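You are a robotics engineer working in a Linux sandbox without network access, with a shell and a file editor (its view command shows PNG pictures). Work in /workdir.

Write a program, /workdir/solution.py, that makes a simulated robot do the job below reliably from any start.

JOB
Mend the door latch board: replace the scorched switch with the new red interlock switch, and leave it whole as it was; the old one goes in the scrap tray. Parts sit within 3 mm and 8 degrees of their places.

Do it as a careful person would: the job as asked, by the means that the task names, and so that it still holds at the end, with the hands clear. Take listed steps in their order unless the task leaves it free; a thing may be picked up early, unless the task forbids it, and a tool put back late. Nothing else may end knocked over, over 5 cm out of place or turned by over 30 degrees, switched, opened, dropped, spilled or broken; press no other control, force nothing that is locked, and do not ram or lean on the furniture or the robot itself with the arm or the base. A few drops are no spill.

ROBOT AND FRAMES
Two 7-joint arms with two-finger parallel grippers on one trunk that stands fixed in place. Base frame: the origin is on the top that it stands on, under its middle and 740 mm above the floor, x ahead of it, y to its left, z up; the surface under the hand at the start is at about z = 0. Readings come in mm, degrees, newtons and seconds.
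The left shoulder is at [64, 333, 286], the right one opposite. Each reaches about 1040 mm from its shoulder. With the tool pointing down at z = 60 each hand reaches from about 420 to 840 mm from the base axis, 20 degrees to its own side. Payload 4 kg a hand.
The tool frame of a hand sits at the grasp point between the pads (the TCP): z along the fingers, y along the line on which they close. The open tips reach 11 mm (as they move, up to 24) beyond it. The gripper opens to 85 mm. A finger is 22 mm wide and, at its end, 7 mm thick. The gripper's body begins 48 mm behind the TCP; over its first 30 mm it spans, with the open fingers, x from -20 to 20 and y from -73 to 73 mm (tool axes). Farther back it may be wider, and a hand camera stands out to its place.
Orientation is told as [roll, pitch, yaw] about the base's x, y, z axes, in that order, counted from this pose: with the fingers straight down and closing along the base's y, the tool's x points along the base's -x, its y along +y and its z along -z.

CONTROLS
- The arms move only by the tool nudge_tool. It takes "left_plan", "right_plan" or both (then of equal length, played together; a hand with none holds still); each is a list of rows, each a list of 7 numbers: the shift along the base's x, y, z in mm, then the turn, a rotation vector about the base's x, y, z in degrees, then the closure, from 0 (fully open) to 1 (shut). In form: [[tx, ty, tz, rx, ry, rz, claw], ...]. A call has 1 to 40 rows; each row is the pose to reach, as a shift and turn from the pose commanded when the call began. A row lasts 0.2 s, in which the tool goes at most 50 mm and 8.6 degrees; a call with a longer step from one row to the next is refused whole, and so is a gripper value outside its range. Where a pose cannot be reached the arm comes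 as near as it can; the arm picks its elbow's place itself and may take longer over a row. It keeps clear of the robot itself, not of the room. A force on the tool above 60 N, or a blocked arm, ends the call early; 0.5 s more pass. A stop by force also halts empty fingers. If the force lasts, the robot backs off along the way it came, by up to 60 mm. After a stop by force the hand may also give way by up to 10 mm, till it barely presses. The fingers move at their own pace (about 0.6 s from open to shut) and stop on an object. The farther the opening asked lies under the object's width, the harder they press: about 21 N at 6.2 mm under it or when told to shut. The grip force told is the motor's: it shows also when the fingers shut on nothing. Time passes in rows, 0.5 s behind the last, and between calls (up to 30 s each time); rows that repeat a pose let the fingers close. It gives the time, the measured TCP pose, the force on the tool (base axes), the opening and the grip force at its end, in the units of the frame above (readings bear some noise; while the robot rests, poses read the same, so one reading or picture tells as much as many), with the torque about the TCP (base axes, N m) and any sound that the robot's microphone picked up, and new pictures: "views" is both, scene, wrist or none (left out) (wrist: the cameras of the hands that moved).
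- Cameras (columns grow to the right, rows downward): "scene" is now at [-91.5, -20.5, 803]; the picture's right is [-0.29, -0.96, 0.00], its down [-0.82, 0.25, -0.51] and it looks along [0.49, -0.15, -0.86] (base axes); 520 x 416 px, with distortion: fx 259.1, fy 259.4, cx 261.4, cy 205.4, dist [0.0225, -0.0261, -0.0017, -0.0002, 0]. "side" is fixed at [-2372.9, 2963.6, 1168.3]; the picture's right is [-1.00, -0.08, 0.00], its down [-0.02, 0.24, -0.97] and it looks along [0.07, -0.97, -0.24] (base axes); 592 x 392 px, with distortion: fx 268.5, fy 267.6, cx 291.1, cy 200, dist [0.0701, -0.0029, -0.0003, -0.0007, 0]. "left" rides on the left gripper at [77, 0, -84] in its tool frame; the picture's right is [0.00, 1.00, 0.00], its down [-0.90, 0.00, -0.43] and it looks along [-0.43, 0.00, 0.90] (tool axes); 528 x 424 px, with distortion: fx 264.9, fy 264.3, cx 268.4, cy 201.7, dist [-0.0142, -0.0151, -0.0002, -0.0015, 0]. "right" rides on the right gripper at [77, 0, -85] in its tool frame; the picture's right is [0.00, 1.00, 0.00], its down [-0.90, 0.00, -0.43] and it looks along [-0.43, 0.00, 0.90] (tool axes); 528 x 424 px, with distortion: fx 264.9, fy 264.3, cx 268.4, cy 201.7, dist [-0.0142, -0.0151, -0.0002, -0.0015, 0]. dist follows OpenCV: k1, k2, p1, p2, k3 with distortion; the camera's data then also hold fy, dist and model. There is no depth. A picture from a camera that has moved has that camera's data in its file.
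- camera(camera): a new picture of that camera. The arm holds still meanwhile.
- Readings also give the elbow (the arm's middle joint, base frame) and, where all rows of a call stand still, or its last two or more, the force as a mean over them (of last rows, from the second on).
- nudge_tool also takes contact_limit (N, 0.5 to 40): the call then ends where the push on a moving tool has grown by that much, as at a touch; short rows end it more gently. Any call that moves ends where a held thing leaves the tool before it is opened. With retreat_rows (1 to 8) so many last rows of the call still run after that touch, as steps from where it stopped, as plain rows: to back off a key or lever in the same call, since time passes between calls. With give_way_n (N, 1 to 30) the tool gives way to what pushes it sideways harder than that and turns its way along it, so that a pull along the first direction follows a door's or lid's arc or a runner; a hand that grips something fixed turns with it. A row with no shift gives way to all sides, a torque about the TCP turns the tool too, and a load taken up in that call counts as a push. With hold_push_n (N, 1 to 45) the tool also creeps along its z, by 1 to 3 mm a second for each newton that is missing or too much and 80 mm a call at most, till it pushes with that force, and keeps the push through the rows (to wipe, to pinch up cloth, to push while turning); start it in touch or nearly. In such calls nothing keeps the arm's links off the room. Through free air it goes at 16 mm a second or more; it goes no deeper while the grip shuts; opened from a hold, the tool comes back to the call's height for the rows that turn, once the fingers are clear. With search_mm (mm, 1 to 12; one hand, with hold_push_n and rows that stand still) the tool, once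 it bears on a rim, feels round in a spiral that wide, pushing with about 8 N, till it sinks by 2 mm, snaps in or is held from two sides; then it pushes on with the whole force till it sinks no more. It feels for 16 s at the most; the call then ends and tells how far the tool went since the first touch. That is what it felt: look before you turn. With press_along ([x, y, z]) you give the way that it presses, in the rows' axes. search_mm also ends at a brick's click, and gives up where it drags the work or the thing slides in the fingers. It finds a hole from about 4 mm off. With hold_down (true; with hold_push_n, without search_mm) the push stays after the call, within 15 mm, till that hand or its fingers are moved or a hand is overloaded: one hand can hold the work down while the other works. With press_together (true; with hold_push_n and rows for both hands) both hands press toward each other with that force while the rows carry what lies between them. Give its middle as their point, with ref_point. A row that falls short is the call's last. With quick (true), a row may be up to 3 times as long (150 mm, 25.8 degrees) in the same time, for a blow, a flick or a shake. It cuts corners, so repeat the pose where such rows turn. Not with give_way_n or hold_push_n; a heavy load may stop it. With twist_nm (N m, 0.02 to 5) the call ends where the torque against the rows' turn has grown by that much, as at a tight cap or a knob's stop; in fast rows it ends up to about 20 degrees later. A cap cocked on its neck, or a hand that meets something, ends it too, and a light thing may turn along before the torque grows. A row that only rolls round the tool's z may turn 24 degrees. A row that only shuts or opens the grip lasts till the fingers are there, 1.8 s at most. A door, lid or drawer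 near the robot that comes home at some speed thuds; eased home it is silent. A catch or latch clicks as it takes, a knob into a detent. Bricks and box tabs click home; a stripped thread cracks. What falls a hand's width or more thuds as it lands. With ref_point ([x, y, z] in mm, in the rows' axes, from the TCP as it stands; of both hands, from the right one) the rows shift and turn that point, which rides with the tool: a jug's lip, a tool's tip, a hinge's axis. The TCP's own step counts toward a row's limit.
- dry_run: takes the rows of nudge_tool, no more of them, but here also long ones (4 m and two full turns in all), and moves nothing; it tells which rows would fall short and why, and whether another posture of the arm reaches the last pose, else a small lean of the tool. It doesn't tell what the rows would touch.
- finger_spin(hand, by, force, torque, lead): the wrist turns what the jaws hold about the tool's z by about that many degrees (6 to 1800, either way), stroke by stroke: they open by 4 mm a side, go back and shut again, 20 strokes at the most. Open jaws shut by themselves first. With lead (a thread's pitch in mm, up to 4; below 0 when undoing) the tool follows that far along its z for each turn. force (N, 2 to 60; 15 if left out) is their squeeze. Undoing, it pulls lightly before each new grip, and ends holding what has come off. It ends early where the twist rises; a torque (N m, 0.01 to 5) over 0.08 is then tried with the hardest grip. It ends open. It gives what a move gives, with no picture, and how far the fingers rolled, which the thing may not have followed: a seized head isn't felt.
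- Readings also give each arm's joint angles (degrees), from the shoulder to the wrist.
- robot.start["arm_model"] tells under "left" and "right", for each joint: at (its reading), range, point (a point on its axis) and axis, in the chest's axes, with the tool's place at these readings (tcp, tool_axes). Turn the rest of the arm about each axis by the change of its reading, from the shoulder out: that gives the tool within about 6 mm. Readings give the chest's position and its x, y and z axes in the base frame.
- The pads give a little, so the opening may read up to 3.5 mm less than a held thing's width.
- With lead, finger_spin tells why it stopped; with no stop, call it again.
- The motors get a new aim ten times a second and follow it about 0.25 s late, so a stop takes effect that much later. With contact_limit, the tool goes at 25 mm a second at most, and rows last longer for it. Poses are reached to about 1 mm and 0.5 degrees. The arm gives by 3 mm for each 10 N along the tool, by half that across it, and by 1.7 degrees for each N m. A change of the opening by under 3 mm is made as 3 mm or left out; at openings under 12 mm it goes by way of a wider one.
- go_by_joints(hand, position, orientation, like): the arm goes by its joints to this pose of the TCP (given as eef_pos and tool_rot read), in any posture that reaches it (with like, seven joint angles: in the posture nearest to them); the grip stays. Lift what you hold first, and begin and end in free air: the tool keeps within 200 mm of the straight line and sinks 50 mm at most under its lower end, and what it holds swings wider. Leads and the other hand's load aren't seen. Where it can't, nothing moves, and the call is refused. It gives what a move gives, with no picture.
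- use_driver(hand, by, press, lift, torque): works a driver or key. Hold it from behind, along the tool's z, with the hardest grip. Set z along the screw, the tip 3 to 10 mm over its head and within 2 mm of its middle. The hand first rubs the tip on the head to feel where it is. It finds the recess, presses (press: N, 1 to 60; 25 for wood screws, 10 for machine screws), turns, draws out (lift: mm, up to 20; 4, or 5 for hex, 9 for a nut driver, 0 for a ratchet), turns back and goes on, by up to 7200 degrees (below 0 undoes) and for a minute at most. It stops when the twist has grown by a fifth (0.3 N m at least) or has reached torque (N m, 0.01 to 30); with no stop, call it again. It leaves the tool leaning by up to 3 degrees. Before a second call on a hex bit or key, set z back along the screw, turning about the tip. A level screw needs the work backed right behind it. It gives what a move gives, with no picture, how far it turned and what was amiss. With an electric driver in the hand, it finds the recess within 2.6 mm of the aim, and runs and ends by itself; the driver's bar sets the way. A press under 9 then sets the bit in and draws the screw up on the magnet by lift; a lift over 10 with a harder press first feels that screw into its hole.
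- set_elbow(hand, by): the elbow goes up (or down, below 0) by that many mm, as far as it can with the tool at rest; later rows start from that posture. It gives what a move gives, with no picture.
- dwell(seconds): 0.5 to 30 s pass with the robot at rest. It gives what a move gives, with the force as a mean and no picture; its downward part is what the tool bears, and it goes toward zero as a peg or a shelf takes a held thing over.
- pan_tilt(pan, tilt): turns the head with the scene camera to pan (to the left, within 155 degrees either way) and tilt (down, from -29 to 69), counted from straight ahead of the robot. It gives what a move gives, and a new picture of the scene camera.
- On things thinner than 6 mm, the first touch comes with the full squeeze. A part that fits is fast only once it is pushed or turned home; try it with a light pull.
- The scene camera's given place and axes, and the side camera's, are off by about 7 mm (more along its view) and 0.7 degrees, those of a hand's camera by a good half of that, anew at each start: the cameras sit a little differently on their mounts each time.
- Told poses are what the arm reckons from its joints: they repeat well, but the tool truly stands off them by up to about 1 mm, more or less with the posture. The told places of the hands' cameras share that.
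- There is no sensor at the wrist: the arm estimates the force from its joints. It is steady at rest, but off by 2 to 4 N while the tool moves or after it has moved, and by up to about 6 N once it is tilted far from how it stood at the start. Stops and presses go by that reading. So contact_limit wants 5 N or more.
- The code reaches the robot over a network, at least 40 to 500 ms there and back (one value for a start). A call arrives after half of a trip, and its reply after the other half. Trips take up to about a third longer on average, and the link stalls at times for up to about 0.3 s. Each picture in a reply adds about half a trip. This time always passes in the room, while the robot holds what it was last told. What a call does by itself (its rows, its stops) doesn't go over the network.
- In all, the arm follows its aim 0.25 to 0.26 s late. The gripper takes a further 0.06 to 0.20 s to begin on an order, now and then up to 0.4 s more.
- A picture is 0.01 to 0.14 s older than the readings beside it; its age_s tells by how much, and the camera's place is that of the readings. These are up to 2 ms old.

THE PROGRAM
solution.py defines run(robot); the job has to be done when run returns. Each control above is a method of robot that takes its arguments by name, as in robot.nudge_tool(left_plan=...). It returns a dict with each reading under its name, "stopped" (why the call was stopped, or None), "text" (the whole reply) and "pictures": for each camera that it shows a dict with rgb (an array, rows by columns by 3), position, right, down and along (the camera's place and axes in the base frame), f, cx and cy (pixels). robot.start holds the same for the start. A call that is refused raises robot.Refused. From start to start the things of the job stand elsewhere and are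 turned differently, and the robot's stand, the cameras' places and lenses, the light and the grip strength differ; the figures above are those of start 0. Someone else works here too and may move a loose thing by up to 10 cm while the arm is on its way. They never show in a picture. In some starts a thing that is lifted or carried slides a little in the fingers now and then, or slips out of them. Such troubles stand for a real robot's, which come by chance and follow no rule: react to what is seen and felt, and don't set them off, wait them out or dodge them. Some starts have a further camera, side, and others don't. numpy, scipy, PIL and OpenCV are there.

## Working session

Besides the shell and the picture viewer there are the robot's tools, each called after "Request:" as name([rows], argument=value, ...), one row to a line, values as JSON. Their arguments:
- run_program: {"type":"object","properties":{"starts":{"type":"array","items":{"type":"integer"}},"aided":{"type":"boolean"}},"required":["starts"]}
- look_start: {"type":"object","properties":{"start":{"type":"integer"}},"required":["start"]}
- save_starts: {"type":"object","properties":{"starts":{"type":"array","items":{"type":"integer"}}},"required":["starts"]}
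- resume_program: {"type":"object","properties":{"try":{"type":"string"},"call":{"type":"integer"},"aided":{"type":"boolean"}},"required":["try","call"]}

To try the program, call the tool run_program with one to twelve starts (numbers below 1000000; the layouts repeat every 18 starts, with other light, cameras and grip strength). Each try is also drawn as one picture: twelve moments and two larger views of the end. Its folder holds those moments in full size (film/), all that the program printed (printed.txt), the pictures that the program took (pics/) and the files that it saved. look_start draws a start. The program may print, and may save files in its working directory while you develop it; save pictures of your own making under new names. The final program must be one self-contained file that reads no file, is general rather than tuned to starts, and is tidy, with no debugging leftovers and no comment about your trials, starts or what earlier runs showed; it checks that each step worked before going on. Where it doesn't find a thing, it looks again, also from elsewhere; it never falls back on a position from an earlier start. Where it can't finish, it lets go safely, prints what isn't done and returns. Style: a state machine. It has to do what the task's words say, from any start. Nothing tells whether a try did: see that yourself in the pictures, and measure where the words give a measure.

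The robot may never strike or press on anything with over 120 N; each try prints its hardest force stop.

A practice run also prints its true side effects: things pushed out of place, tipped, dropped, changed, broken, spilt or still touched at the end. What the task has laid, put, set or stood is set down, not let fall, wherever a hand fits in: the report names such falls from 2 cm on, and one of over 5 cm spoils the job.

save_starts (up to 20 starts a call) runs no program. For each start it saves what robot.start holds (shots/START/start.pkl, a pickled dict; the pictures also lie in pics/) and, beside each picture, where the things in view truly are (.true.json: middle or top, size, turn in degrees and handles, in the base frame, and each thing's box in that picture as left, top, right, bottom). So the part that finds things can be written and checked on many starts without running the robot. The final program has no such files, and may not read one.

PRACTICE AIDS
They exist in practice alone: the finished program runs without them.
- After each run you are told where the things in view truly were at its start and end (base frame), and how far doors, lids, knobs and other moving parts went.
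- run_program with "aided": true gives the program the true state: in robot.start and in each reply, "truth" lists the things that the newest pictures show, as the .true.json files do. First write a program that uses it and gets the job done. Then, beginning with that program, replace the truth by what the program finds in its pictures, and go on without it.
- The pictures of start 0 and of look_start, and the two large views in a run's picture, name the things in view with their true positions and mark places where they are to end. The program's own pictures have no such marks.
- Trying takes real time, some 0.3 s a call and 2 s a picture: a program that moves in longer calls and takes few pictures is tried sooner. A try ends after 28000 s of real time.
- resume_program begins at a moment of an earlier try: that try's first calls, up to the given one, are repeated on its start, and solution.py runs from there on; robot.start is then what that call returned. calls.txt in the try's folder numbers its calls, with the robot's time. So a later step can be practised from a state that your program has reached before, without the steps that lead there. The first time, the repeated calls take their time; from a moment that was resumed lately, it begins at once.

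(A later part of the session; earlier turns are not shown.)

```bash
cd /workdir; cat src/c_*.py
```

```text
# ----------------------------------------------------------------------------- things

def block(length, width, bottom, top, radius=0.0):
    """The corners of an upright block with rounded upright edges."""
    angles = np.arange(7.5, 360.0, 15.0) if radius else np.arange(45.0, 360.0, 90.0)
    ring = np.array([np.sign(heading(angle)) * [length / 2 - radius, width / 2 - radius, 0]
                     + radius * heading(angle) for angle in angles])
    return np.vstack([ring + z * UP for z in {bottom, top}])


def lightness(view):
    return (view.rgb.mean(axis=2) / 2.0) ** 2


def redness(view):
    red, green = view.rgb[..., 0], view.rgb[..., 1]
    return 2.0 * (red - green) / (red + green + 0.2)


def yellowness(view):
    red, blue = view.rgb[..., 0], view.rgb[..., 2]
    return 2.0 * (red - blue) / (red + blue + 0.2)


def drabness(view):
    return redness(view) - 0.6 * view.tones[..., 2]


@dataclass(frozen=True, eq=False)
class Shape:
    """What a kind of thing looks like. Its frame lies in the middle of its underside."""
    corners: np.ndarray         # of the solid whose silhouette is fitted
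    contrast: Callable          # a picture in which the thing is lighter than what is round it
    least_edge: float
    patches: tuple              # its colour pattern from above
    pattern_height: float
    grain: float                # the step in which the pattern is sought
    search_yaws: range
    end_marks: list = ()        # colours and points that tell one end from the other
    least_score: float = 0.45   # of its colour pattern
    ends_from: float = None     # a slender thing matches only if its ends, beyond this x, do


PLATE_TOP, TRAY_FLOOR = 19.0, 4.0
BOARD = Shape(
    block(163.0, 76.2, PLATE_TOP, PLATE_TOP), lightness, 0.025,
    (Patch("white", 0.45, (-79, 79, -36, 36), (-79, 79, -18, 18)),
     Patch("dark", 0.25, (-90, 90, -48, 48), (-83, 83, -40, 40)),
     Patch("green", 0.3, (-122, 122, -82, 82), (-106, 106, -68, 68))),
    PLATE_TOP, 3.0, range(0, 180, 5),
    [("blue", flat_grid(range(34, 47, 2), range(-8, 19, 2), 29.0))])
TRAY = Shape(
    block(120.0, 90.0, 24.0, 24.0, 12.0), yellowness, 0.08,
    (Patch("yellow", 0.6, (-55, 55, -40, 40)),
     Patch("yellow", -0.4, (-80, 80, -65, 65), (-66, 66, -51, 51))),
    14.0, 3.0, range(0, 180, 5))
LEAFLET = Shape(
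    np.array([(x, y, z) for x in (-210, 210) for y, z in ((0, 0), (134, 265), (200, 0))], float),
    lightness, 0.05,
    (Patch("white", 0.25, (-205, 205, 4, 24)),
     Patch("green", -0.25, (-205, 205, 4, 24)),
     Patch("green", 0.3, (-210, 210, -20, -4)),
     Patch("green", 0.2, (-245, 245, -4, 20), (-218, 218, -4, 20))),
    0.0, 5.0, range(0, 360, 3))
SWITCH = Shape(
    block(16.0, 28.0, 0.0, 10.3, 1.5), redness, 0.08,
    (Patch("red", 0.6, (-7, 7, -13, 13)),
     Patch("red", -0.4, (-17, 17, -23, 23), (-11, 11, -17, 17))),
    7.0, 1.5, range(0, 180, 10),
    [("gold", flat_grid(np.arange(-5, 5.1, 0.5), range(17, 22), 5.0))])
SCORCHED = replace(
    SWITCH, contrast=drabness, end_marks=(), least_score=0.55,
    patches=(Patch("sooty", 0.38, (-7, 7, -13, 13)), Patch("red", 0.22, (-7, 7, -13, 13)),
             Patch("sooty", -0.4, (-17, 17, -23, 23), (-11, 11, -17, 17))))
BAR = Shape(
    block(158.0, 16.0, 0.0, 10.0, 4.0), drabness, 0.06,
    (Patch("dark", 0.5, (-76, 76, -6, 6)),
     Patch("dark", -0.3, (-76, 76, -22, 22), (-76, 76, -13, 13)),
     Patch("dark", -0.2, (-96, 96, -8, 8), (-84, 84, -8, 8))),
    7.0, 2.0, range(0, 180, 3), ends_from=77.0)
CAP = Shape(
    block(18.0, 18.0, 0.0, 15.0, 9.0), redness, 0.08,
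    (Patch("orange", 0.6, (-7, 7, -7, 7)),
     Patch("orange", -0.4, (-21, 21, -21, 21), (-15, 15, -15, 15))),
    8.0, 1.5, range(1))

SEAT_LINE = 4.5     # posts and switches stand this far off the white plate's middle
BOARD_BOXES = [     # x, y, length, width, top: base, plate, ribs; switch, ramp, collar, post
    (0, SEAT_LINE, 180, 100, 16), (0, 0, 163, 76, PLATE_TOP), (0, -13, 96, 3, 24),
    *[(side * x, *rest) for side in (-1, 1) for x, *rest in (
        (39, 8.5, 20, 36, 29.3), (44, -27, 32, 9, 29), (68, SEAT_LINE, 16, 16, 29.3),
        (68, SEAT_LINE, 6, 6, 48))]]
BOARD_RIMS = [      # the base's dark edges, which look like the bar
    block(180.0, width, 0.0, 16.0) + [0, y, 0] for y, width in ((47.0, 15.0), (-42.5, 6.0))]
TRAY_BOXES = [(0, 0, 120, 90, TRAY_FLOOR), (-58, 0, 4, 90, 24), (58, 0, 4, 90, 24),
              (0, -43, 120, 4, 24), (0, 43, 120, 4, 24)]


class Place(Enum):
    BOARD = auto()      # on its pins or posts
    HAND = auto()
    LOOSE = auto()
    TRAY = auto()


class Thing:
    """Something on the table, and where it was last seen."""

    def __init__(self, name, shape, boxes):
        self.name, self.shape = name, shape
        boxes = np.array(boxes, float)      # the room it takes up; the first spans the others
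        self.middles = boxes[:, [0, 1, 4]] * [1.0, 1.0, 0.5]
        self.halves = boxes[:, 2:] / 2.0
        self.pose = None
        self.lost = True

    def lose(self):
        self.lost = True

    def gap(self, points):
        outside = np.abs(self.pose.local(points)[..., None, :] - self.middles) - self.halves
        return np.linalg.norm(np.maximum(outside, 0.0), axis=-1).min(axis=-1)

    def is_under(self, point):
        return self.gap(point * [1.0, 1.0, 0.0]) < 0.01

    def solid(self, top=None):
        length, width, height = 2.0 * self.halves[0]
        return self.pose.apply(block(length, width, 0.0, top or height) + self.middles[0] * [1, 1, 0])


@dataclass(frozen=True, eq=False)
class Hold:
    """A way to take a part and put it down again."""
    taking: Pose        # the tool's pose in the part's frame
    putting: Pose       # the tool's pose in the level frame on which the part is put
    width: float

    def moved(self, change):
        return Hold(self.taking @ change, self.putting @ change, self.width)

    @property
    def keeps_level(self):
        return self.taking.is_near(self.putting, 0.1, 0.1)


FINGER_PLAY = 10.0          # the fingers come down this much wider than a part
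TILTS = (0, 12, -12, 24, -24)
SLIDES = (0.0, 6.0, -6.0)   # how far off its middle a pad may meet a part
PUSH_STROKE = 33.0
TURNING_TILT = 56.0         # a part that is let go at this tilt settles on its next side
QUARTER_TURNS = (np.eye(3), turn([90, 0, 0]), turn([0, 90, 0]))


def tips_at(point, yaw, tilt):
    return Pose.of_tool(point, yaw, tilt) @ Pose([0.0, 0.0, -TIP_REACH])


def finger_sweep(opening, width):
    """The room that fingers need to come down and close to a width, as points in the tool frame."""
    return np.array([(x, side * y, TIP_REACH - back) for back in (0, 12, 25, 40) for side in (-1, 1)
                     for x in np.linspace(-PAD_HALF_WIDTH, PAD_HALF_WIDTH, 5)
                     for y in np.linspace(width / 2 + 1.0, opening / 2 + 7 + 0.35 * back, 4)])


class Part(Thing):
    """Something that is taken from the board or put on it."""
    pin_length = None       # how far its pins or posts rise over the seat
    grips = ()              # cost, point, closing axis and width, in its own frame
    tip_gap = 1.8           # between the fingertips and what it rests on
    turns = (0,)            # the turns that leave it the same
    rests = QUARTER_TURNS[:2]       # the sides on which it can lie
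    turning_tilts = (-24,)          # at which it is taken to be turned over, the best first
    holes = ()              # the faces round them, and their radius: they tell which side is up

    def __init__(self, name, shape, box, place, seat):
        super().__init__(name, shape, [box])
        self.place = place
        self.lost = place is not Place.BOARD
        self.doubtful = False       # it may lie any way up
        self.fumbles = 0            # vain tries to take it up as it lies
        self.seat = Pose(seat)      # in the board's frame
        self.middle = shape.corners.mean(axis=0)

    def lose(self):
        self.place, self.lost, self.doubtful = Place.LOOSE, True, True

    @property
    def centre(self):
        return self.pose.apply(self.middle)

    @property
    def corners(self):
        return self.pose.apply(self.shape.corners)

    @property
    def upright(self):
        return self.pose.R[2, 2] > 0.9999

    def posed(self, centre, axes):
        return Pose(centre - axes @ self.middle, axes)

    def distance_from(self, pose):
        """How far the part's outside is from where it would be in that pose."""
        others = pose.apply(self.shape.corners)
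        return np.linalg.norm(self.corners[:, None] - others, axis=2).min(axis=1).max()

    def turns_to_upright(self, axes):
        """The quarter turns that a hand needs to bring the part upright from these axes."""
        if axes[2, 2] > 0.7:
            return 0
        return 1 if max(axes[2] @ heading(90 + yaw) for yaw in self.turns) > 0.7 else 2

    def upmost_axis(self):
        axis = self.pose.R[:, np.abs(self.pose.R[2]).argmax()]
        return axis * np.sign(axis[2])

    def footing(self, yaw, lean):
        """The frame under the side that faces down once a hand at `yaw` has leaned on by `lean`."""
        if self.upright and not lean:
            return self.pose
        pitch = np.degrees(np.arctan2(self.upmost_axis() @ heading(yaw), self.upmost_axis()[2]))
        frame = Pose.of_thing(self.centre, yaw, pitch - lean)
        return frame @ Pose(frame.local(self.corners)[:, 2].min() * UP)

    def holds(self, gap, turn_over=False):
        """The holds for which `gap` shows room, each with a cost."""
        holds = []
        tilts = self.turning_tilts if turn_over else TILTS
        for (cost, point, axis, width), sign, tilt in itertools.product(self.grips, (1, -1), tilts):
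            closing = sign * self.pose.R @ axis
            if abs(closing[2]) > 0.72:
                continue
            yaw, point = bearing(closing) - 90.0, self.pose.apply(self.middle + point)
            footing = self.footing(yaw, (TURNING_TILT - tilt) * turn_over)
            turns_left = self.turns_to_upright(footing.R.T @ self.pose.R)
            if turn_over and turns_left >= self.turns_to_upright(self.pose.R):
                continue
            half = self.footing(yaw, 0.0).local(self.centre)[2]
            droop = PAD_HALF_WIDTH * abs(np.sin(np.radians(tilt)))
            deepest = max((self.tip_gap if self.upright else Part.tip_gap) + droop - half, half - 14.0)
            cost += 1.5 * ((tilt - tilts[0]) / 12.0) ** 2 + 6.0 * abs(closing[2])
            sweep = finger_sweep(width + FINGER_PLAY, width)
            for slide, z in itertools.product(SLIDES, np.arange(deepest, droop + 1.5, 1.0)):
                tool = tips_at(point + slide * heading(yaw) + z * UP, yaw, tilt)
                if gap(tool.apply(sweep)).min() > 1.2:
                    hold = Hold(self.pose.inverse() @ tool, footing.inverse() @ tool, width)
                    holds.append((cost + z - deepest + abs(slide), hold))
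                    break
        return holds

    def turning_holds(self, gap):
        return self.holds(gap, turn_over=True)

    def pushes(self, gap):
        """The strokes with which shut fingers can push the part into the open, each with a cost."""
        pushes, sweep = [], finger_sweep(0.0, 0.0)
        around = self.centre + flat_grid(range(-18, 19, 3), range(-18, 19, 3), 0.0)
        heights = (-1.0, self.corners[:, 2].max() - self.centre[2] - 3.0)
        for angle in range(0, 360, 15):
            way = Pose.of_thing(self.centre, angle)
            shifts = np.linspace(0.0, PUSH_STROKE, 4)[:, None, None] * heading(angle)
            crowding = np.mean(gap(around + shifts) < 1.0)
            behind = way.local(self.solid())[:, 0].min() - PAD_HALF_WIDTH - 3.0
            for slide, z, yaw, tilt in itertools.product(SLIDES, heights, (angle, angle + 180), TILTS):
                tool = tips_at(way.apply([behind, slide, z]), yaw, tilt)
                if gap(tool.apply(sweep) + shifts[:3]).min() > 1.2:
                    start, end = (self.pose.inverse() @ tool.shifted(shifts[k, 0]) for k in (0, -1))
                    cost = 25.0 * crowding + abs(slide) / 6.0 + abs(tilt) / 12.0 + z / 3.0
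                    pushes.append((cost, Hold(start, end, 0.0)))
        return pushes


class Switch(Part):
    pin_length = 7.0
    grips = ((0, (0, 5, 0), (1, 0, 0), 16.0),       # clear of the plunger
             (0, (0, 0, 0), (0, 0, 1), 10.3))
    rests = QUARTER_TURNS
    holes = [(Pose.of_thing((5.1 * end, 11.1 * end, z), tilt=tilt), 2.4)
             for end in (-1, 1) for z, tilt in ((0.0, 180.0), (10.3, 0.0))]

    def __init__(self, name, shape, place):
        super().__init__(name, shape, (0, 4, 20, 36, 10.3), place, (0, SEAT_LINE, PLATE_TOP))


class Bar(Part):
    pin_length = 18.7
    grips = [(abs(x) / 3.0, (x, 0, 0), axis, width) for x in (0, 25, -25, 50, -50)
             for axis, width in (((0, 1, 0), 16.0), ((0, 0, 1), 10.0))]
    turns = (0, 180)

    def __init__(self):
        super().__init__("keeper bar", BAR, (0, 0, 158, 16, 10), Place.BOARD, (0, SEAT_LINE, 29.3))


class Cap(Part):
    pin_length = 8.0
    grips = [(3, (0, 0, 0), (0, 0, 1), 15.0)] + [      # held across its corners it rolls a little
        (2 * (angle % 90 == 0), (0, 0, 0), heading(angle), 18.0) for angle in range(0, 180, 30)]
    tip_gap = 3.0
    turns = range(0, 360, 30)
    turning_tilts = (-18, -24, -10, 0)
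    holes = [(Pose.of_thing((0, 0, 0), tilt=180.0), 5.5)]

    def __init__(self, x):
        super().__init__("retainer cap", CAP, (0, 0, 18, 18, 15), Place.BOARD, (x, SEAT_LINE, 40.0))
        self.fast = True        # pushed home on its post
```

```bash
cd /workdir; cat src/d_*.py
```

```text
# ------------------------------------------------------------------------------- arms

UPPER_ARM, FOREARM, HAND = 420.8, 314.3, 309.5
HAND_BALLS = np.array([     # the hand's envelope in its tool frame: x, y, z, radius
    [0, 0, -310, 50], [0, 0, -260, 50], [0, 0, -210, 50], [0, 0, -165, 50], [0, 0, -120, 48],
    [0, 0, -75, 42], [0, 35, -45, 27], [0, -35, -45, 27], [67, 0, -90, 30]], float)
FINGER_BALLS = np.array([[0, 15, 3, 20], [0, -15, 3, 20]], float)
MAST_BALLS = np.array([[0, 0, 25, 52], [0, 0, 75, 40], [5, 0, 120, 42], [-55, 0, 125, 45],
                       [-91, -10, 800, 75]]
                      + [[-10 - 0.1 * z, 0, z, 28] for z in range(160, 760, 40)], float)
HIGH = 400.0                # a TCP height that clears everything on the table
TOUCH, FIRM = 7.0, 24.0     # N
STEEP = 30.0                # beyond this tilt the arm, left to itself, swings its elbow wide
LEAN_HEIGHT = 150.0         # where the hand leans into and out of a steep tilt
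INWARD = 35.0               # an arm folds and unfolds turned this far toward the middle
FOLDED = (-25.0, 40.0, 20.0)        # shoulder, elbow and wrist angles
HALF_FOLDED = (-12.0, 62.0, 58.0)
UNFOLDED = (0.0, 85.0, 95.0)


def gap_between(balls, others):
    distance = np.linalg.norm(balls[:, None, :3] - others[None, :, :3], axis=2)
    return (distance - balls[:, None, 3] - others[None, :, 3]).min()


def is_steep(tool):
    return abs(tool.tilt) > STEEP


def levelled(tool):
    return Pose.of_tool(tool.p, tool.yaw) if is_steep(tool) else tool


def balls_along(start, end, radius, count):
    return np.c_[np.linspace(start, end, count), np.full(count, float(radius))]


class Linkage:
    """The kinematics of one arm."""

    def __init__(self, start, side):
        model = start["arm_model"][side]
        chest = Pose(start["chest position"], np.array(start["chest axes"]).T)
        self.at = np.array(model["at"])
        self.limits = np.array(model["range"])
        self.points = chest.apply(model["point"])
        self.axes = np.array(model["axis"]) @ chest.R.T
        self.axes /= np.linalg.norm(self.axes, axis=1, keepdims=True)
        tool_axes = Rotation.from_matrix(np.array(model["tool_axes"]).T).as_matrix()
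        self.tool = chest @ Pose(model["tcp"], tool_axes)
        self.shoulder = np.r_[self.points[0, :2], self.points[1, 2]]
        self.sense = np.sign(self.axes[0, 2])       # the two arms count their turns mirrored

    def forward(self, joints):
        """The tool's pose, and each joint's point and axis."""
        turns = turn(self.axes * (np.asarray(joints) - self.at)[:, None])
        link, points, axes = Pose(), [], []
        for point, axis, rotation in zip(self.points, self.axes, turns):
            points.append(link.apply(point))
            axes.append(link.R @ axis)
            link = link @ Pose(point - rotation @ point, rotation)
        return link @ self.tool, np.array(points), np.array(axes)

    def upright(self, azimuth, bends, roll=0.0):
        """The posture that lies in the vertical plane at this azimuth."""
        shoulder, elbow, wrist = bends
        return np.array([azimuth * self.sense, shoulder, 0, elbow, 0, wrist, roll * self.sense])

    def inverse(self, pose, swing):
        """Joint angles for a tool pose, elbow up and swung aside by `swing`; or None."""
        span = pose.apply([0, 0, -HAND]) - self.shoulder
        length = np.linalg.norm(span)
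        cosine = (length ** 2 - UPPER_ARM ** 2 - FOREARM ** 2) / (2 * UPPER_ARM * FOREARM)
        if not -0.85 < cosine < 1.0:
            return None
        elbow = np.arccos(cosine)
        shoulder = (np.arccos(span[2] / length)
                    - np.arctan2(FOREARM * np.sin(elbow), UPPER_ARM + FOREARM * cosine))
        joints = self.upright(bearing(span), np.degrees([shoulder, elbow, np.pi - shoulder - elbow]),
                              wrap(pose.yaw - bearing(span) - 180.0))
        for _ in range(20):
            joints[2] += np.clip(swing - joints[2], -12.5, 12.5)
            tool, points, axes = self.forward(joints)
            error = np.r_[pose.p - tool.p, 300 * np.radians(turn_vector(pose.R @ tool.R.T))]
            if np.abs(error).max() < 1.0 and joints[2] == swing:
                return wrap(joints)
            jacobian = np.vstack([np.cross(axes, tool.p - points).T, 300 * axes.T])
            jacobian[:, 2] = 0.0
            step = np.degrees(np.linalg.solve(jacobian.T @ jacobian + 30 * np.eye(7),
                                              jacobian.T @ error))
            joints += step / max(1.0, np.abs(step).max() / 25.0)
        return None

    def column_balls(self):
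        return balls_along(self.shoulder * [1, 1, 0], self.shoulder, 58, 7)

    def link_balls(self, joints):
        points = self.forward(joints)[1]
        return np.vstack([balls_along(self.shoulder, points[3], 55, 9),
                          balls_along(points[3], points[5], 48, 7)])


class Arm:
    """One arm: finds postures and ways that keep clear, and moves along them."""

    def __init__(self, robot, side, room):
        self.robot, self.side, self.room = robot, side, room
        self.reading = dict(robot.start)
        self.linkage = Linkage(robot.start, side)
        self.inward = -INWARD * np.sign(self.linkage.shoulder[1])
        other = Linkage(robot.start, "right" if side == "left" else "left")
        self.fixed_balls = np.vstack([MAST_BALLS, other.column_balls(),
                                      other.link_balls(other.upright(-self.inward, FOLDED))])
        self.aim = self.pose            # the commanded pose, as far as it is known
        self.claw = 0.0
        self.load = None                # the part in the fingers
        self.hold = None
        self.heard_snap = False
        self.folded = False
        self.mount = Pose()             # how the camera sits off its told place
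        self.calibrated = False

    # readings

    def read(self, name):
        return self.reading[f"{self.side}_{name}"]

    @property
    def pose(self):
        rotation = Rotation.from_euler("xyz", self.read("tool_rot"), degrees=True)
        return Pose(self.read("eef_pos"), rotation.as_matrix() @ FINGERS_DOWN)

    @property
    def joints(self):
        return np.array(self.read("joint angles"))

    @property
    def roll(self):
        return self.joints[6] * self.linkage.sense

    @property
    def opening(self):
        return self.read("opening")

    def load_pose(self, tool):
        return tool @ self.hold.taking.inverse()

    def look(self):
        picture = self.robot.camera(camera=self.side)["pictures"][self.side]
        return View(picture, self.pose, self.opening, self.mount)

    # planning

    def hand_clearance(self, pose):
        balls = np.vstack([HAND_BALLS, FINGER_BALLS])
        if self.load:
            ends = self.load.shape.corners[self.load.shape.corners[:, 0].argsort()[[0, -1]]]
            balls = np.vstack([balls, balls_along(*self.hold.taking.local(ends), 10, 5)])
        balls = np.c_[pose.apply(balls[:, :3]), balls[:, 3]]
        return min(gap_between(balls, self.fixed_balls),
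                   gap_between(balls, self.linkage.column_balls()),
                   self.room.leaflet_gap(balls))

    def posture(self, pose):
        """The strain of the easiest posture for a pose, and its joints; (inf, None) if none."""
        best = (np.inf, None)
        hand_gap = self.hand_clearance(pose)
        if hand_gap < 3:
            return best
        for swing in (0.0,) if is_steep(pose) else (0.0, 25.0, -25.0, 50.0, -50.0):
            if best[0] < abs(swing) / 50.0 + 0.3:
                break
            joints = self.linkage.inverse(pose, swing)
            if joints is None:
                continue
            slack = np.minimum(joints - self.linkage.limits[:, 0], self.linkage.limits[:, 1] - joints)
            gap = min(hand_gap, gap_between(self.linkage.link_balls(joints), self.fixed_balls))
            if gap < 3 or np.any(slack < [10, 10, 10, 2, 10, 5, 15]) or joints[3] < 14:
                continue
            strain = (abs(swing) / 50.0 + max(0, 35 - gap) / 10.0 + max(0, 55 - slack[6]) / 20.0
                      + max(0, joints[3] - 136) / 3.0 + max(0, 35 - joints[3]) / 10.0
                      + max(0, 18 - abs(joints[5])) / 9.0)
            if strain < best[0]:
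                best = (strain, joints)
        return best

    def polar(self, pose, roll_near):
        """A pose as azimuth and radius from the shoulder, height, wrist roll and tilt."""
        offset = pose.p - self.linkage.shoulder
        roll = roll_near + wrap(pose.yaw - bearing(offset) - 180.0 - roll_near)
        return np.array([bearing(offset), np.hypot(*offset[:2]), pose.p[2], roll, pose.tilt])

    def from_polar(self, polar):
        azimuth, radius, z, roll, tilt = polar
        p = self.linkage.shoulder * [1, 1, 0] + radius * heading(azimuth) + z * UP
        return Pose.of_tool(p, roll + azimuth + 180.0, tilt)

    def sweep(self, start, end):
        """The poses of a move that is straight in polar terms, one to a row."""
        change = np.abs(end - start)
        length = np.linalg.norm([np.radians(change[0]) * max(start[1], end[1]), *change[1:3]])
        angle = np.hypot(end[0] + end[3] - start[0] - start[3], change[4])
        rows = int(max(length / 40.0, angle / 7.5)) + 1
        return [self.from_polar(polar) for polar in np.linspace(start, end, rows + 1)[1:]]

    def route(self, start, end):
        """The poses of a way that keeps the hand clear, going round by one point if it must."""
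        ends = min(self.hand_clearance(self.from_polar(polar)) for polar in (start, end))
        wanted = min(15.0, ends - 3.0)
        azimuths = np.add.outer(np.linspace(start[0], end[0], 3), [-12, 0, 12]).ravel()
        heights = max(start[2], end[2]) + np.array([0, 120, 240])
        detours = [np.array(via) for via in itertools.product(
            azimuths, (270, 350, 430, 510, 590), heights, np.linspace(start[3], end[3], 3), end[4:])]
        weights = np.array([7.0, 1.0, 1.0, 1.0, 1.0])
        detours.sort(key=lambda via: np.linalg.norm((via - start) * weights)
                     + np.linalg.norm((via - end) * weights))
        for via in [None] + detours:
            if via is None:
                poses = self.sweep(start, end)
            elif self.posture(self.from_polar(via))[1] is not None:
                poses = self.sweep(start, via) + self.sweep(via, end)
            else:
                continue
            if all(self.hand_clearance(pose) >= wanted for pose in poses):
                return poses
        raise OutOfReach(f"the {self.side} hand finds no clear way")

    # moving

    def run_rows(self, poses, **options):
        rows = [[*(pose.p - self.aim.p), *turn_vector(pose.R @ self.aim.R.T), self.claw]
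                for pose in poses]
        reply = self.robot.nudge_tool(**{f"{self.side}_plan": np.array(rows).tolist()}, **options)
        self.reading.update(reply)
        self.heard_snap |= "snap" in reply["text"]
        self.aim = self.pose if reply["stopped"] else poses[-1]
        if not options and self.is_at(self.aim):
            self.aim = self.aim.toward(self.pose, 0.3)      # evens out the scatter of single moves
        self.check_load()
        if reply["stopped"] and not options:
            raise Trouble(f"the {self.side} arm met something on its way")
        return reply

    def check_load(self):
        if self.load and self.opening < 5.0:
            part, self.load = self.load, None
            part.pose = self.load_pose(self.pose)
            part.lose()
            raise Trouble(f"the {part.name} slipped out of the fingers")

    def is_at(self, pose):
        return self.pose.is_near(pose, 4.0, 2.0)

    def straight(self, goal, step=35.0, **options):
        """A short straight move in rows of `step` mm."""
        distance, angle = self.aim.apart(goal)
        rows = min(int(max(distance / step, angle / 7.5)) + 1, 40)
        return self.run_rows([self.aim.toward(goal, (row + 1) / rows) for row in range(rows)], **options)

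    def feel_in(self):
        """From a touch on the tips of pins, feels round for the holes under a light push."""
        self.run_rows([self.aim] * 2, hold_push_n=9.0, search_mm=4.0, press_along=[0, 0, -1])
        self.aim = self.pose

    def push_down(self, depth):
        """Pushes down by `depth`, or till the push is firm, and eases off; tells if it was firm."""
        start = self.aim
        reply = self.straight(start.shifted(-depth * UP), 0.5, contact_limit=FIRM)
        self.straight(start.at_height(self.pose.p[2]), contact_limit=40.0)
        return bool(reply["stopped"])

    def rise_to(self, z, step=35.0):
        if self.aim.p[2] < z - 1.0:
            self.straight(self.aim.at_height(z), step)

    def by_joints(self, joints, pose=None):
        pose = pose or self.linkage.forward(joints)[0]
        orientation = Rotation.from_matrix(pose.R @ FINGERS_DOWN).as_euler("xyz", degrees=True)
        try:
            reply = self.robot.go_by_joints(hand=self.side, position=pose.p.tolist(),
                                            orientation=orientation.tolist(), like=joints.tolist())
        except self.robot.Refused as refusal:
            raise OutOfReach(f"the {self.side} arm cannot go to {pose.p.round()}") from refusal
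        self.reading.update(reply)
        self.aim = self.pose
        self.check_load()
        if reply["stopped"]:
            raise Trouble(f"the {self.side} arm met something on its way")

    def joints_for(self, pose):
        joints = self.posture(pose)[1]
        if joints is None:
            raise OutOfReach(f"the {self.side} hand cannot reach {pose.p.round()}")
        return joints

    def lean_to(self, pose):
        """Leans the hand over a pose by the joints, so that the elbow stays up."""
        self.rise_to(LEAN_HEIGHT, 10.0)
        pose = pose.at_height(self.aim.p[2])
        self.by_joints(self.joints_for(pose), pose)

    def travel(self, goal):
        """Goes through free air to a pose, and ends in about the posture planned for it."""
        joints = self.joints_for(goal)
        if is_steep(self.aim):
            self.lean_to(levelled(self.aim))
        start = self.polar(self.aim, self.roll)
        if not self.aim.is_near(self.from_polar(start), 1.0, 1.0):
            self.straight(self.from_polar(start))
        poses = self.route(start, self.polar(goal, joints[6] * self.linkage.sense))
        for begin in range(0, len(poses), 20):
            leg = poses[begin:begin + 20]
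            self.run_rows(leg)
            if not self.is_at(leg[-1]):         # the arm's own choice of posture got stuck
                self.by_joints(self.joints_for(leg[-1]), leg[-1])
        elbow = self.linkage.forward(joints)[1][3]
        if (np.linalg.norm(self.read("elbow") - elbow) > 110
                or abs(self.joints[6] - joints[6]) > 40):
            with contextlib.suppress(OutOfReach):
                self.by_joints(joints, goal)

    def look_from(self, poses):
        """Yields a view from each pose, or from as near to it as the hand gets."""
        for pose in poses:
            with contextlib.suppress(OutOfReach):
                self.travel(pose)
            yield self.look()

    def viewpoints(self, point, z, ahead, count, sway=0.0):
        """Up to `count` poses, turned well apart, from which the camera sees a point."""
        offset = point - self.linkage.shoulder
        azimuth = bearing(offset)
        radius = np.clip(np.hypot(*offset[:2]), 270.0, 700.0 - 0.4 * z)
        centre = self.from_polar([azimuth, radius, z, 0.0, 0.0]).p
        rolls = np.linspace(-135.0, 135.0, 10) * (-1 if self.roll > 0 else 1)
        choices = []
        for roll in rolls:
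            turned = Pose.of_thing(centre, azimuth + 180.0 + roll)
            poses = [Pose.of_tool(turned.apply([ahead, side, 0]), turned.yaw) for side in (-sway, sway)]
            poses = [pose for pose in poses if self.posture(pose)[0] < 3.0]
            if poses:
                choices.append(poses)
        picks = np.unique(np.linspace(0, len(choices) - 1, count).round().astype(int)) if choices else []
        return [choices[pick][-(order % 2)] for order, pick in enumerate(picks)]

    def set_opening(self, width):
        claw = float(np.clip(1.0 - width / FULL_OPENING, 0.0, 1.0))
        if claw != self.claw:
            self.claw = claw
            self.run_rows([self.aim] * 4)

    def fold(self):
        """Lifts the hand clear and folds the arm up over its base."""
        if self.folded:
            return
        azimuth = self.polar(self.pose, 0.0)[0]
        if azimuth / self.inward > 1.0:
            azimuth = self.inward
        self.travel(self.from_polar([azimuth, 310.0, HIGH, np.clip(self.roll, -90, 90), 0.0]))
        self.by_joints(self.linkage.upright(azimuth, HALF_FOLDED, self.roll))
        self.by_joints(self.linkage.upright(self.inward, FOLDED, self.roll))
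        self.folded = True

    def unfold(self):
        if self.folded:
            for bends in (HALF_FOLDED, UNFOLDED):
                self.by_joints(self.linkage.upright(self.inward, bends, self.roll))
            self.folded = False
```

```bash
cd /workdir; cat src/e_*.py
```

```text
# ------------------------------------------------------------------------------- room

MATCHED = 0.5           # the least support of an outline
STILL_THERE = 0.38      # the same, for an outline that lies just where it was expected
SEARCH_RADIUS = 140.0   # how far from its last place a thing is sought at first
MAT_STEP, MAT_RADIUS = 5.0, 800.0
FINGER_ROOM = 38.0      # free mat kept round a part that is laid down


class Room:
    """What is known of the table and the things on it."""

    def __init__(self):
        self.leaflet = Thing("leaflet", LEAFLET, [(0, 100, 420, 200, 265)])
        self.board = Thing("latch board", BOARD, BOARD_BOXES)
        self.tray = Thing("scrap tray", TRAY, TRAY_BOXES)
        self.caps = [Cap(-68.0), Cap(68.0)]
        self.bar = Bar()
        self.old = Switch("scorched switch", SCORCHED, Place.BOARD)
        self.new = Switch("red interlock switch", SWITCH, Place.LOOSE)
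        self.kept = [*self.caps, self.bar, self.new]
        self.parts = [*self.kept, self.old]
        self.mat_points = grid_points((0.0, 0.0), MAT_RADIUS, MAT_STEP, 0.0)
        self.mat = np.zeros(self.mat_points.shape[:2], bool)        # where bare mat was seen

    def lost(self):
        return [thing for thing in (self.leaflet, self.board, self.tray, *self.parts) if thing.lost]

    def doubtful(self):
        return [part for part in self.parts if part.doubtful]

    def astray(self):
        """The loose parts that cannot be fitted from the way they lie."""
        return [part for part in self.kept if part.place is Place.LOOSE
                and not (part.upright and part.pose.p[2] <= TRAY_FLOOR)]

    def low_things(self, but=None):
        parts = [part for part in self.parts if part.place is not Place.HAND and part is not but]
        return [thing for thing in (self.board, self.tray, *parts) if thing.pose is not None]

    def gap(self, points, but=None):
        """How far each point is from the table and the low things on it."""
        return np.min([points[..., 2]] + [thing.gap(points) for thing in self.low_things(but)], axis=0)

    def leaflet_gap(self, balls):
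        """How far these balls keep from the leaflet, the one tall thing on the table."""
        if self.leaflet.pose is None:
            return np.inf
        x, y, z = self.leaflet.pose.local(balls[:, :3]).T
        foot, ridge, back = LEAFLET.corners[:3, 1:]
        front_gap = (z * ridge[0] - y * ridge[1]) / np.linalg.norm(ridge - foot)
        back_gap = (z * (back - ridge)[0] + (y - back[0]) * ridge[1]) / np.linalg.norm(ridge - back)
        across = np.maximum.reduce([front_gap, back_gap, z - ridge[1], np.zeros_like(z)])
        along = np.maximum(np.abs(x) - self.leaflet.halves[0, 0], 0.0)
        return (np.hypot(across, along) - balls[:, 3]).min() - 6.0

    # the mat

    def map_mat(self, views):
        for view in views:
            self.mat |= view.votes("green", view.project(self.mat_points)) > 0.9

    def on_map(self, values, points):
        return sample(values.astype(np.float32), (points[..., :2] + MAT_RADIUS) / MAT_STEP)

    def on_table(self, points):
        seen = np.argwhere(self.mat)[:, ::-1].astype(np.int32)
        table = cv2.fillConvexPoly(np.zeros(self.mat.shape, np.uint8), cv2.convexHull(seen), 1)
        return self.on_map(table, points) > 0.5

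    def free_room(self, points):
        """How far the bare mat reaches round each point."""
        room = cv2.distanceTransform(self.mat.astype(np.uint8), cv2.DIST_L2, 5) * MAT_STEP
        return np.min([self.on_map(room, points)]
                      + [thing.gap(points) for thing in self.low_things()], axis=0)

    def use_up(self, point):
        """A place for laying a part down is tried only once."""
        self.mat &= flat_distance(self.mat_points, point) > 20.0

    def free_spots(self, part, near):
        """Poses in which a part can be laid on the mat, each with a cost."""
        centres = grid_points(near, 360.0, 20.0, 0.0).reshape(-1, 3)
        radius = min(part.halves.max(), 20.0)
        spots = []
        for yaw in range(0, 360, 30):
            axis = np.linspace(-1, 1, 5)[:, None] * heading(yaw) * (part.halves.max() - radius)
            room = self.free_room(centres[:, None] + axis).min(axis=1) - radius
            axes = turn(yaw * UP)
            spots += [(flat_distance(centre, near) / 150.0, Pose(centre, axes))
                      for centre in centres[room > FINGER_ROOM]]
        return spots

    # finding things

    def apart_from_others(self, view, thing):
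        """The view without the leaflet's drawings and whatever looks like this thing."""
        solids = [self.leaflet.pose.apply(LEAFLET.corners)]
        solids += [other.solid() for other in self.low_things(thing)
                   if type(other) is type(thing) and other is not thing and not other.lost]
        if thing.pose is None and not self.board.lost:
            solids.append(self.board.solid(40.0))
        if thing is self.bar:
            solids += [self.board.pose.apply(rim) for rim in BOARD_RIMS]
        return view.without(solids)

    def search(self, thing, views, centre, radius, floor=0.0):
        """Looks for a thing's colour pattern, and notes its rough pose if it is there."""
        if thing is self.leaflet:
            matches = [spot(views, LEAFLET, centre, radius)]
        elif self.leaflet.lost:
            return
        else:
            matches = [spot([self.apart_from_others(view, thing)], thing.shape, centre, radius,
                            floor, self.on_table) for view in views]
        score, pose = max(matches, key=first)
        if score > thing.shape.least_score:
            self.note(thing, pose, views)

    def note(self, thing, pose, views):
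        """Takes an upright pose over, the right way round as far as the views tell."""
        if thing.pose and thing is not self.leaflet and abs(wrap(pose.yaw - thing.pose.yaw)) > 90:
            pose = pose.turned(180.0)
        for colour, points in thing.shape.end_marks:
            this, other = (max(view.share(colour, way.apply(points)) for view in views)
                           for way in (pose, pose.turned(180.0)))
            if other > this + 0.08:
                pose = pose.turned(180.0)
        thing.pose, thing.lost = pose, False
        for part in self.parts:
            if thing is self.board and part.place is Place.BOARD:
                part.pose = pose @ part.seat

    def measure(self, thing, view):
        """Measures a thing that ought to be in view; it may have been moved a little way."""
        upright = thing not in self.parts or thing.upright
        spread = (5, 5, 0, 0, 0, 0 if thing.shape is CAP and upright else 4)
        fit = fit_outline([view], thing.shape, thing.pose, spread)
        found = fit.support > (STILL_THERE if fit.pose.is_near(thing.pose, 1.5, 1.5) else MATCHED)
        if not found and upright:
            self.search(thing, [view], thing.pose.p, SEARCH_RADIUS, thing.pose.p[2])
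            fit = fit_outline([view], thing.shape, thing.pose, spread)
            found = fit.support > MATCHED
        if not found:
            thing.lose()
            raise Trouble(f"the {thing.name} is not where it was")
        if upright:
            self.note(thing, fit.pose, [view])
        else:
            thing.pose = fit.pose

    def examine(self, part, views):
        """Finds from several close views how a part lies, any way up and at any height."""
        apart = [self.apart_from_others(view, part) for view in views]
        rough = max((spot(apart, part.shape, part.centre, 60.0, floor) for floor in (0, 12, 24, 36)),
                    key=first)[1]
        centre = rough.p + part.shape.pattern_height * UP
        yaws = rough.yaw + np.array((0,) if part is self.bar else (0, 45, 90, 135))
        starts = [part.posed(centre, turn(yaw * UP) @ rest) for rest in part.rests for yaw in yaws]
        fit = max((fit_outline(views, part.shape, start, (6, 6, 8, 8, 8, 20), reaches=(12, 7, 4, 2, 2))
                   for start in starts), key=lambda fit: fit.support)
        if fit.support < 0.4:
            part.lose()
            raise Trouble(f"the {part.name} cannot be made out")
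        part.pose, part.doubtful = self.right_side_up(part, fit.pose, views), False
        self.settle(part)

    def right_side_up(self, part, pose, views):
        """Of the four poses with this silhouette, the one whose marks are seen."""
        def likelihood(way):
            seen = [view.shows_hole(way @ face, radius) for view in views for face, radius in part.holes]
            seen += [view.share(colour, way.apply(points)) for view in views
                     for colour, points in part.shape.end_marks]
            return sum(seen) + 0.05 * way.R[2, 2] + 0.01 * np.trace(way.R.T @ part.pose.R)

        half_turns = [np.eye(3), *turn(180.0 * np.eye(3))]
        return max((part.posed(pose.apply(part.middle), pose.R @ half) for half in half_turns),
                   key=likelihood)

    def settle(self, part):
        """Tells from a part's pose whether it is on its seat, in the tray or flat on a floor."""
        seat = self.board.pose @ part.seat
        if part.distance_from(seat) < 3.0 and part.turns_to_upright(part.pose.R) == 0:
            part.pose, part.place = seat, Place.BOARD
            return
        in_tray = self.tray.is_under(part.centre) and part.centre[2] < 20.0
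        part.place = Place.TRAY if in_tray and part is self.old else Place.LOOSE
        levelling = Rotation.align_vectors([UP], [part.upmost_axis()])[0].as_matrix()
        level = part.posed(part.centre, levelling @ part.pose.R)
        level = level.shifted((TRAY_FLOOR * in_tray - level.apply(part.shape.corners)[:, 2].min()) * UP)
        if part.distance_from(level) < 3.5:
            part.pose = level
```

```bash
cd /workdir; sed -n 1,300p src/f_*.py
```

```text
# -------------------------------------------------------------------------------- job

HOVER = 100.0           # TCP height for carrying and for a close look
LOAD_HEIGHT = 68.0      # a carried part clears the board with its lowest corner this high
MOST_TROUBLES = 14      # on end, with no part brought to its place in between
MOST_STEPS = 200


class State(Enum):
    PREPARE = auto()
    SEARCH = auto()
    EXAMINE = auto()
    SET_RIGHT = auto()
    REMOVE_CAP = auto()
    REMOVE_BAR = auto()
    SCRAP_OLD = auto()
    FIT_SWITCH = auto()
    FIT_BAR = auto()
    FIT_CAP = auto()
    PRESS_CAP = auto()
    INSPECT = auto()
    RECOVER = auto()
    GIVE_UP = auto()
    WITHDRAW = auto()
    END = auto()


HEADWAY = (State.REMOVE_CAP, State.REMOVE_BAR, State.SCRAP_OLD,
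           State.FIT_SWITCH, State.FIT_BAR, State.FIT_CAP)


def cheapest(options, *extra_costs):
    """Of (cost, option) pairs the one that costs least once its extra costs are counted in."""
    best = (np.inf, None)
    for cost, option in sorted(options, key=first):
        if cost >= best[0]:
            break
        for extra_cost in extra_costs:
            if cost < best[0]:
                cost += extra_cost(option)
        if cost < best[0]:
            best = (cost, option)
    return best


class Job:
    """The state machine: each state does one step and checks it; what is known names the next."""

    def __init__(self, robot):
        self.robot = robot
        self.room = Room()
        self.arms = [Arm(robot, side, self.room) for side in ("left", "right")]
        self.arm = min(self.arms, key=lambda arm: abs(arm.pose.p[1]))
        self.stations = [0.65 * (self.arms[0].pose.p + self.arms[1].pose.p) / 2.0]
        self.steps = 0
        self.troubles = []      # the arm and its pose at each one since the last headway
        self.inspected = False

    def run(self):
        steps = {
            State.PREPARE: self.prepare, State.SEARCH: self.search,
            State.EXAMINE: self.examine, State.SET_RIGHT: self.set_right,
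            State.REMOVE_CAP: self.remove_cap, State.REMOVE_BAR: self.remove_bar,
            State.SCRAP_OLD: self.scrap_old, State.FIT_SWITCH: self.fit_switch,
            State.FIT_BAR: self.fit_bar, State.FIT_CAP: self.fit_cap,
            State.PRESS_CAP: self.press_cap, State.INSPECT: self.inspect,
            State.RECOVER: self.recover, State.GIVE_UP: self.give_up, State.WITHDRAW: self.withdraw}
        state = State.PREPARE
        while state is not State.END:
            self.steps += 1
            try:
                steps[state]()
                state = self.after_success(state)
            except (Trouble, self.robot.Refused) as trouble:
                print(f"{state.name}: {trouble}")
                self.troubles.append((self.arm, self.arm.aim))
                state = self.after_trouble(state)
        undone = self.undone()
        print("Not done: " + "; ".join(undone) if undone else "The latch board is mended.")

    def after_success(self, state):
        room = self.room
        if state in (State.GIVE_UP, State.WITHDRAW):
            return State.WITHDRAW if state is State.GIVE_UP else State.END
        if state in HEADWAY:
            self.troubles.clear()
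        if self.steps > MOST_STEPS:
            return State.GIVE_UP
        if room.lost():
            return State.SEARCH
        if room.doubtful():
            return State.EXAMINE
        if room.astray():
            return State.SET_RIGHT
        if room.new.place is not Place.BOARD:
            if any(cap.place is Place.BOARD for cap in room.caps):
                return State.REMOVE_CAP
            if room.bar.place is Place.BOARD:
                return State.REMOVE_BAR
        if room.old.place is not Place.TRAY:
            return State.SCRAP_OLD
        if room.new.place is not Place.BOARD:
            return State.FIT_SWITCH
        if room.bar.place is not Place.BOARD:
            return State.FIT_BAR
        if any(cap.place is Place.BOARD and not cap.fast for cap in room.caps):
            return State.PRESS_CAP
        if any(cap.place is not Place.BOARD for cap in room.caps):
            return State.FIT_CAP
        return State.WITHDRAW if self.inspected else State.INSPECT

    def after_trouble(self, state):
        if state in (State.GIVE_UP, State.WITHDRAW):
            return self.after_success(state)
        return State.RECOVER if len(self.troubles) < MOST_TROUBLES else State.GIVE_UP

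    def undone(self):
        room = self.room
        undone = [f"the {part.name} is not on the board" for part in room.kept
                  if part.place is not Place.BOARD]
        undone += [f"a {cap.name} is not pushed home" for cap in room.caps
                   if cap.place is Place.BOARD and not cap.fast]
        if room.old.place is not Place.TRAY:
            undone.append(f"the {room.old.name} is not in the scrap tray")
        return undone or ([] if self.inspected else ["the last inspection"])

    # states

    def prepare(self):
        for arm in self.arms:
            arm.rise_to(HIGH)
        self.engage(self.arm)
        self.survey(self.stations[0])

    def search(self):
        thing = self.room.lost()[0]
        if thing.pose is not None:
            for view in self.views_of(thing.pose.p, 230.0):
                self.room.search(thing, [view], thing.pose.p, 1.5 * SEARCH_RADIUS)
                if not thing.lost:
                    return
        self.survey(self.next_station())
        if thing.lost:
            raise Trouble(f"the {thing.name} is not to be seen")

    def examine(self):
        part = self.room.doubtful()[0]
        self.engage(self.arm_for(part.centre))
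        self.calibrate()
        self.arm.set_opening(FULL_OPENING)
        views = list(self.views_of(part.centre, 82.0, ahead=-45.0))
        if len(views) < 2:
            raise Trouble(f"no camera can be brought near the {part.name}")
        self.room.examine(part, views)

    def set_right(self):
        """Brings a fallen part onto the mat, or a quarter turn nearer to upright."""
        part = self.room.astray()[0]
        wrong_side_up = part.turns_to_upright(part.pose.R) > 0
        turn_over = (wrong_side_up and part is not self.room.bar
                     and not self.room.board.is_under(part.centre))
        spots = self.room.free_spots(part, self.room.board.pose.p)
        self.take(part, spots, Part.turning_holds if turn_over else Part.holds)
        self.put_on_mat(spots, topple=wrong_side_up and part is self.room.bar)

    def remove_cap(self):
        cap = next(cap for cap in self.room.caps if cap.place is Place.BOARD)
        cap.fast = False
        self.lay_aside(cap)

    def remove_bar(self):
        self.lay_aside(self.room.bar)

    def scrap_old(self):
        tray, old = self.room.tray, self.room.old
        spots = [(0.0, Pose.of_thing(TRAY_FLOOR * UP, yaw)) for yaw in range(0, 360, 30)]
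        self.take(old, on(tray, spots))
        spot_in_tray = self.carry_to(tray, spots)[0]
        self.set_down(tray.pose @ spot_in_tray)
        self.let_go(Place.TRAY)
        self.check_scrapped([self.look_from_above()])

    def fit_switch(self):
        self.fit(self.room.new)

    def fit_bar(self):
        self.fit(self.room.bar)

    def fit_cap(self):
        self.fit(next(cap for cap in self.room.caps if cap.place is not Place.BOARD))

    def press_cap(self):
        """Presses a cap that has not snapped on with the tips of the shut fingers."""
        cap = next(cap for cap in self.room.caps if cap.place is Place.BOARD and not cap.fast)
        hold = self.hover_over(cap, [(0.0, cap.pose)])
        arm, planned = self.arm, cap.pose @ hold.taking
        lowest_edge = PAD_HALF_WIDTH * -np.sign(round(planned.tilt))
        top = cap.pose.at_height(cap.corners[:, 2].max()).p
        tool = tips_at(top, planned.yaw, planned.tilt) @ Pose([-lowest_edge, 0.0, 0.0])
        arm.set_opening(0.0)
        arm.straight(tool.shifted(12.0 * UP), 3.0, contact_limit=TOUCH)
        touch = arm.straight(tool.shifted(-6.0 * UP), 1.0, contact_limit=TOUCH)
        if not touch["stopped"] or arm.pose.p[2] > tool.p[2] + 4.0:
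            cap.lose()
            raise Trouble(f"the {cap.name} does not stand as high as it should")
        cap.fast = arm.push_down(25.0)
        self.check_seated(cap, self.look_from_above())
        if not cap.fast:
            raise Trouble(f"the {cap.name} was not pushed hard enough")

    def inspect(self):
        """A last look at the scrap tray and at the caps, which hold bar and switch down."""
        room = self.room
        self.check_scrapped(self.views_of(room.tray.pose.p, 180.0))
        self.engage(self.arm_for(room.board.pose.p))
        self.calibrate()
        views = list(self.views_of(room.board.pose.p, 130.0, ahead=35.0, count=2))
        if not views:
            raise Trouble("no camera can be brought over the board")
        for cap in room.caps:
            self.check_seated(cap, *views)
        self.inspected = True

    def recover(self):
        """Gets the hand empty and clear, so that any step can follow."""
        arm = self.arm
        if arm.folded:
            return
        if not arm.load:
            arm.set_opening(max(arm.opening + 4.0, 20.0))
        arm.rise_to(HOVER, 10.0)
        if arm.load:
            self.put_on_mat(self.room.free_spots(arm.load, arm.pose.p))

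    def give_up(self):
        arm = self.arm
        if arm.load:
            arm.straight(arm.aim.at_height(10.0), 3.0, contact_limit=TOUCH)
            self.let_go(Place.LOOSE)

    def withdraw(self):
        if not self.arm.folded:
            self.arm.rise_to(HOVER + 50.0)

    # looking

    def engage(self, arm):
        for other in self.arms:
            if other is not arm:
                other.fold()
        self.arm = arm
        arm.unfold()

    def arm_for(self, point):
        """The working arm, unless the other one is clearly better placed to look at a point."""
        return min(self.arms, key=lambda arm: abs(flat_distance(point, arm.linkage.shoulder) - 430.0)
                   + 150.0 * (arm is not self.arm))

    def views_of(self, point, z, ahead=0.0, count=4):
        """Views of a point from several sides, each taken when it is asked for."""
        self.engage(self.arm_for(point))
        return self.arm.look_from(self.arm.viewpoints(point, z, ahead, count))

    def look_from_above(self):
        self.arm.rise_to(HOVER, 10.0)
        return self.arm.look()

    def survey(self, station):
        views = list(self.views_of(station, HIGH))
        self.room.map_mat(views)
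        for thing in self.room.lost() if self.room.mat.any() and views else []:
            self.room.search(thing, views, station, 500.0)

    def next_station(self):
        """A place over bare mat, within reach and well off those looked from so far."""
        points = self.room.mat_points[::8, ::8].reshape(-1, 3)
        points = points[(self.room.free_room(points) > 70.0) & (np.linalg.norm(points, axis=1) < 520.0)]
        if not len(points):
            return self.stations[0]
        apart = np.min([flat_distance(points, station) for station in self.stations], axis=0)
        self.stations.append(points[np.abs(apart - 260.0).argmin()])
        return self.stations[-1]

    def calibrate(self):
        """Finds, once, the camera's true place on the hand from views of the white plate."""
        arm, board = self.arm, self.room.board
        if arm.calibrated:
            return
        views = list(arm.look_from(arm.viewpoints(board.pose.p, 130.0, 35.0, 4, sway=25.0)))
        if len(views) < 2:
            raise Trouble(f"the {arm.side} camera cannot be brought over the board")
        self.room.search(board, views, board.pose.p, SEARCH_RADIUS)
        fit = fit_outline(views, BOARD, board.pose, (10, 10, 0, 0, 0, 5),
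                          mount_spread=(4, 4, 7, 0.4, 0.4, 0.4), reaches=(20, 12, 6, 3, 2, 2))
        if fit.support < MATCHED:
            board.lose()
            raise Trouble("the views of the latch board do not agree")
        for view in views:
```

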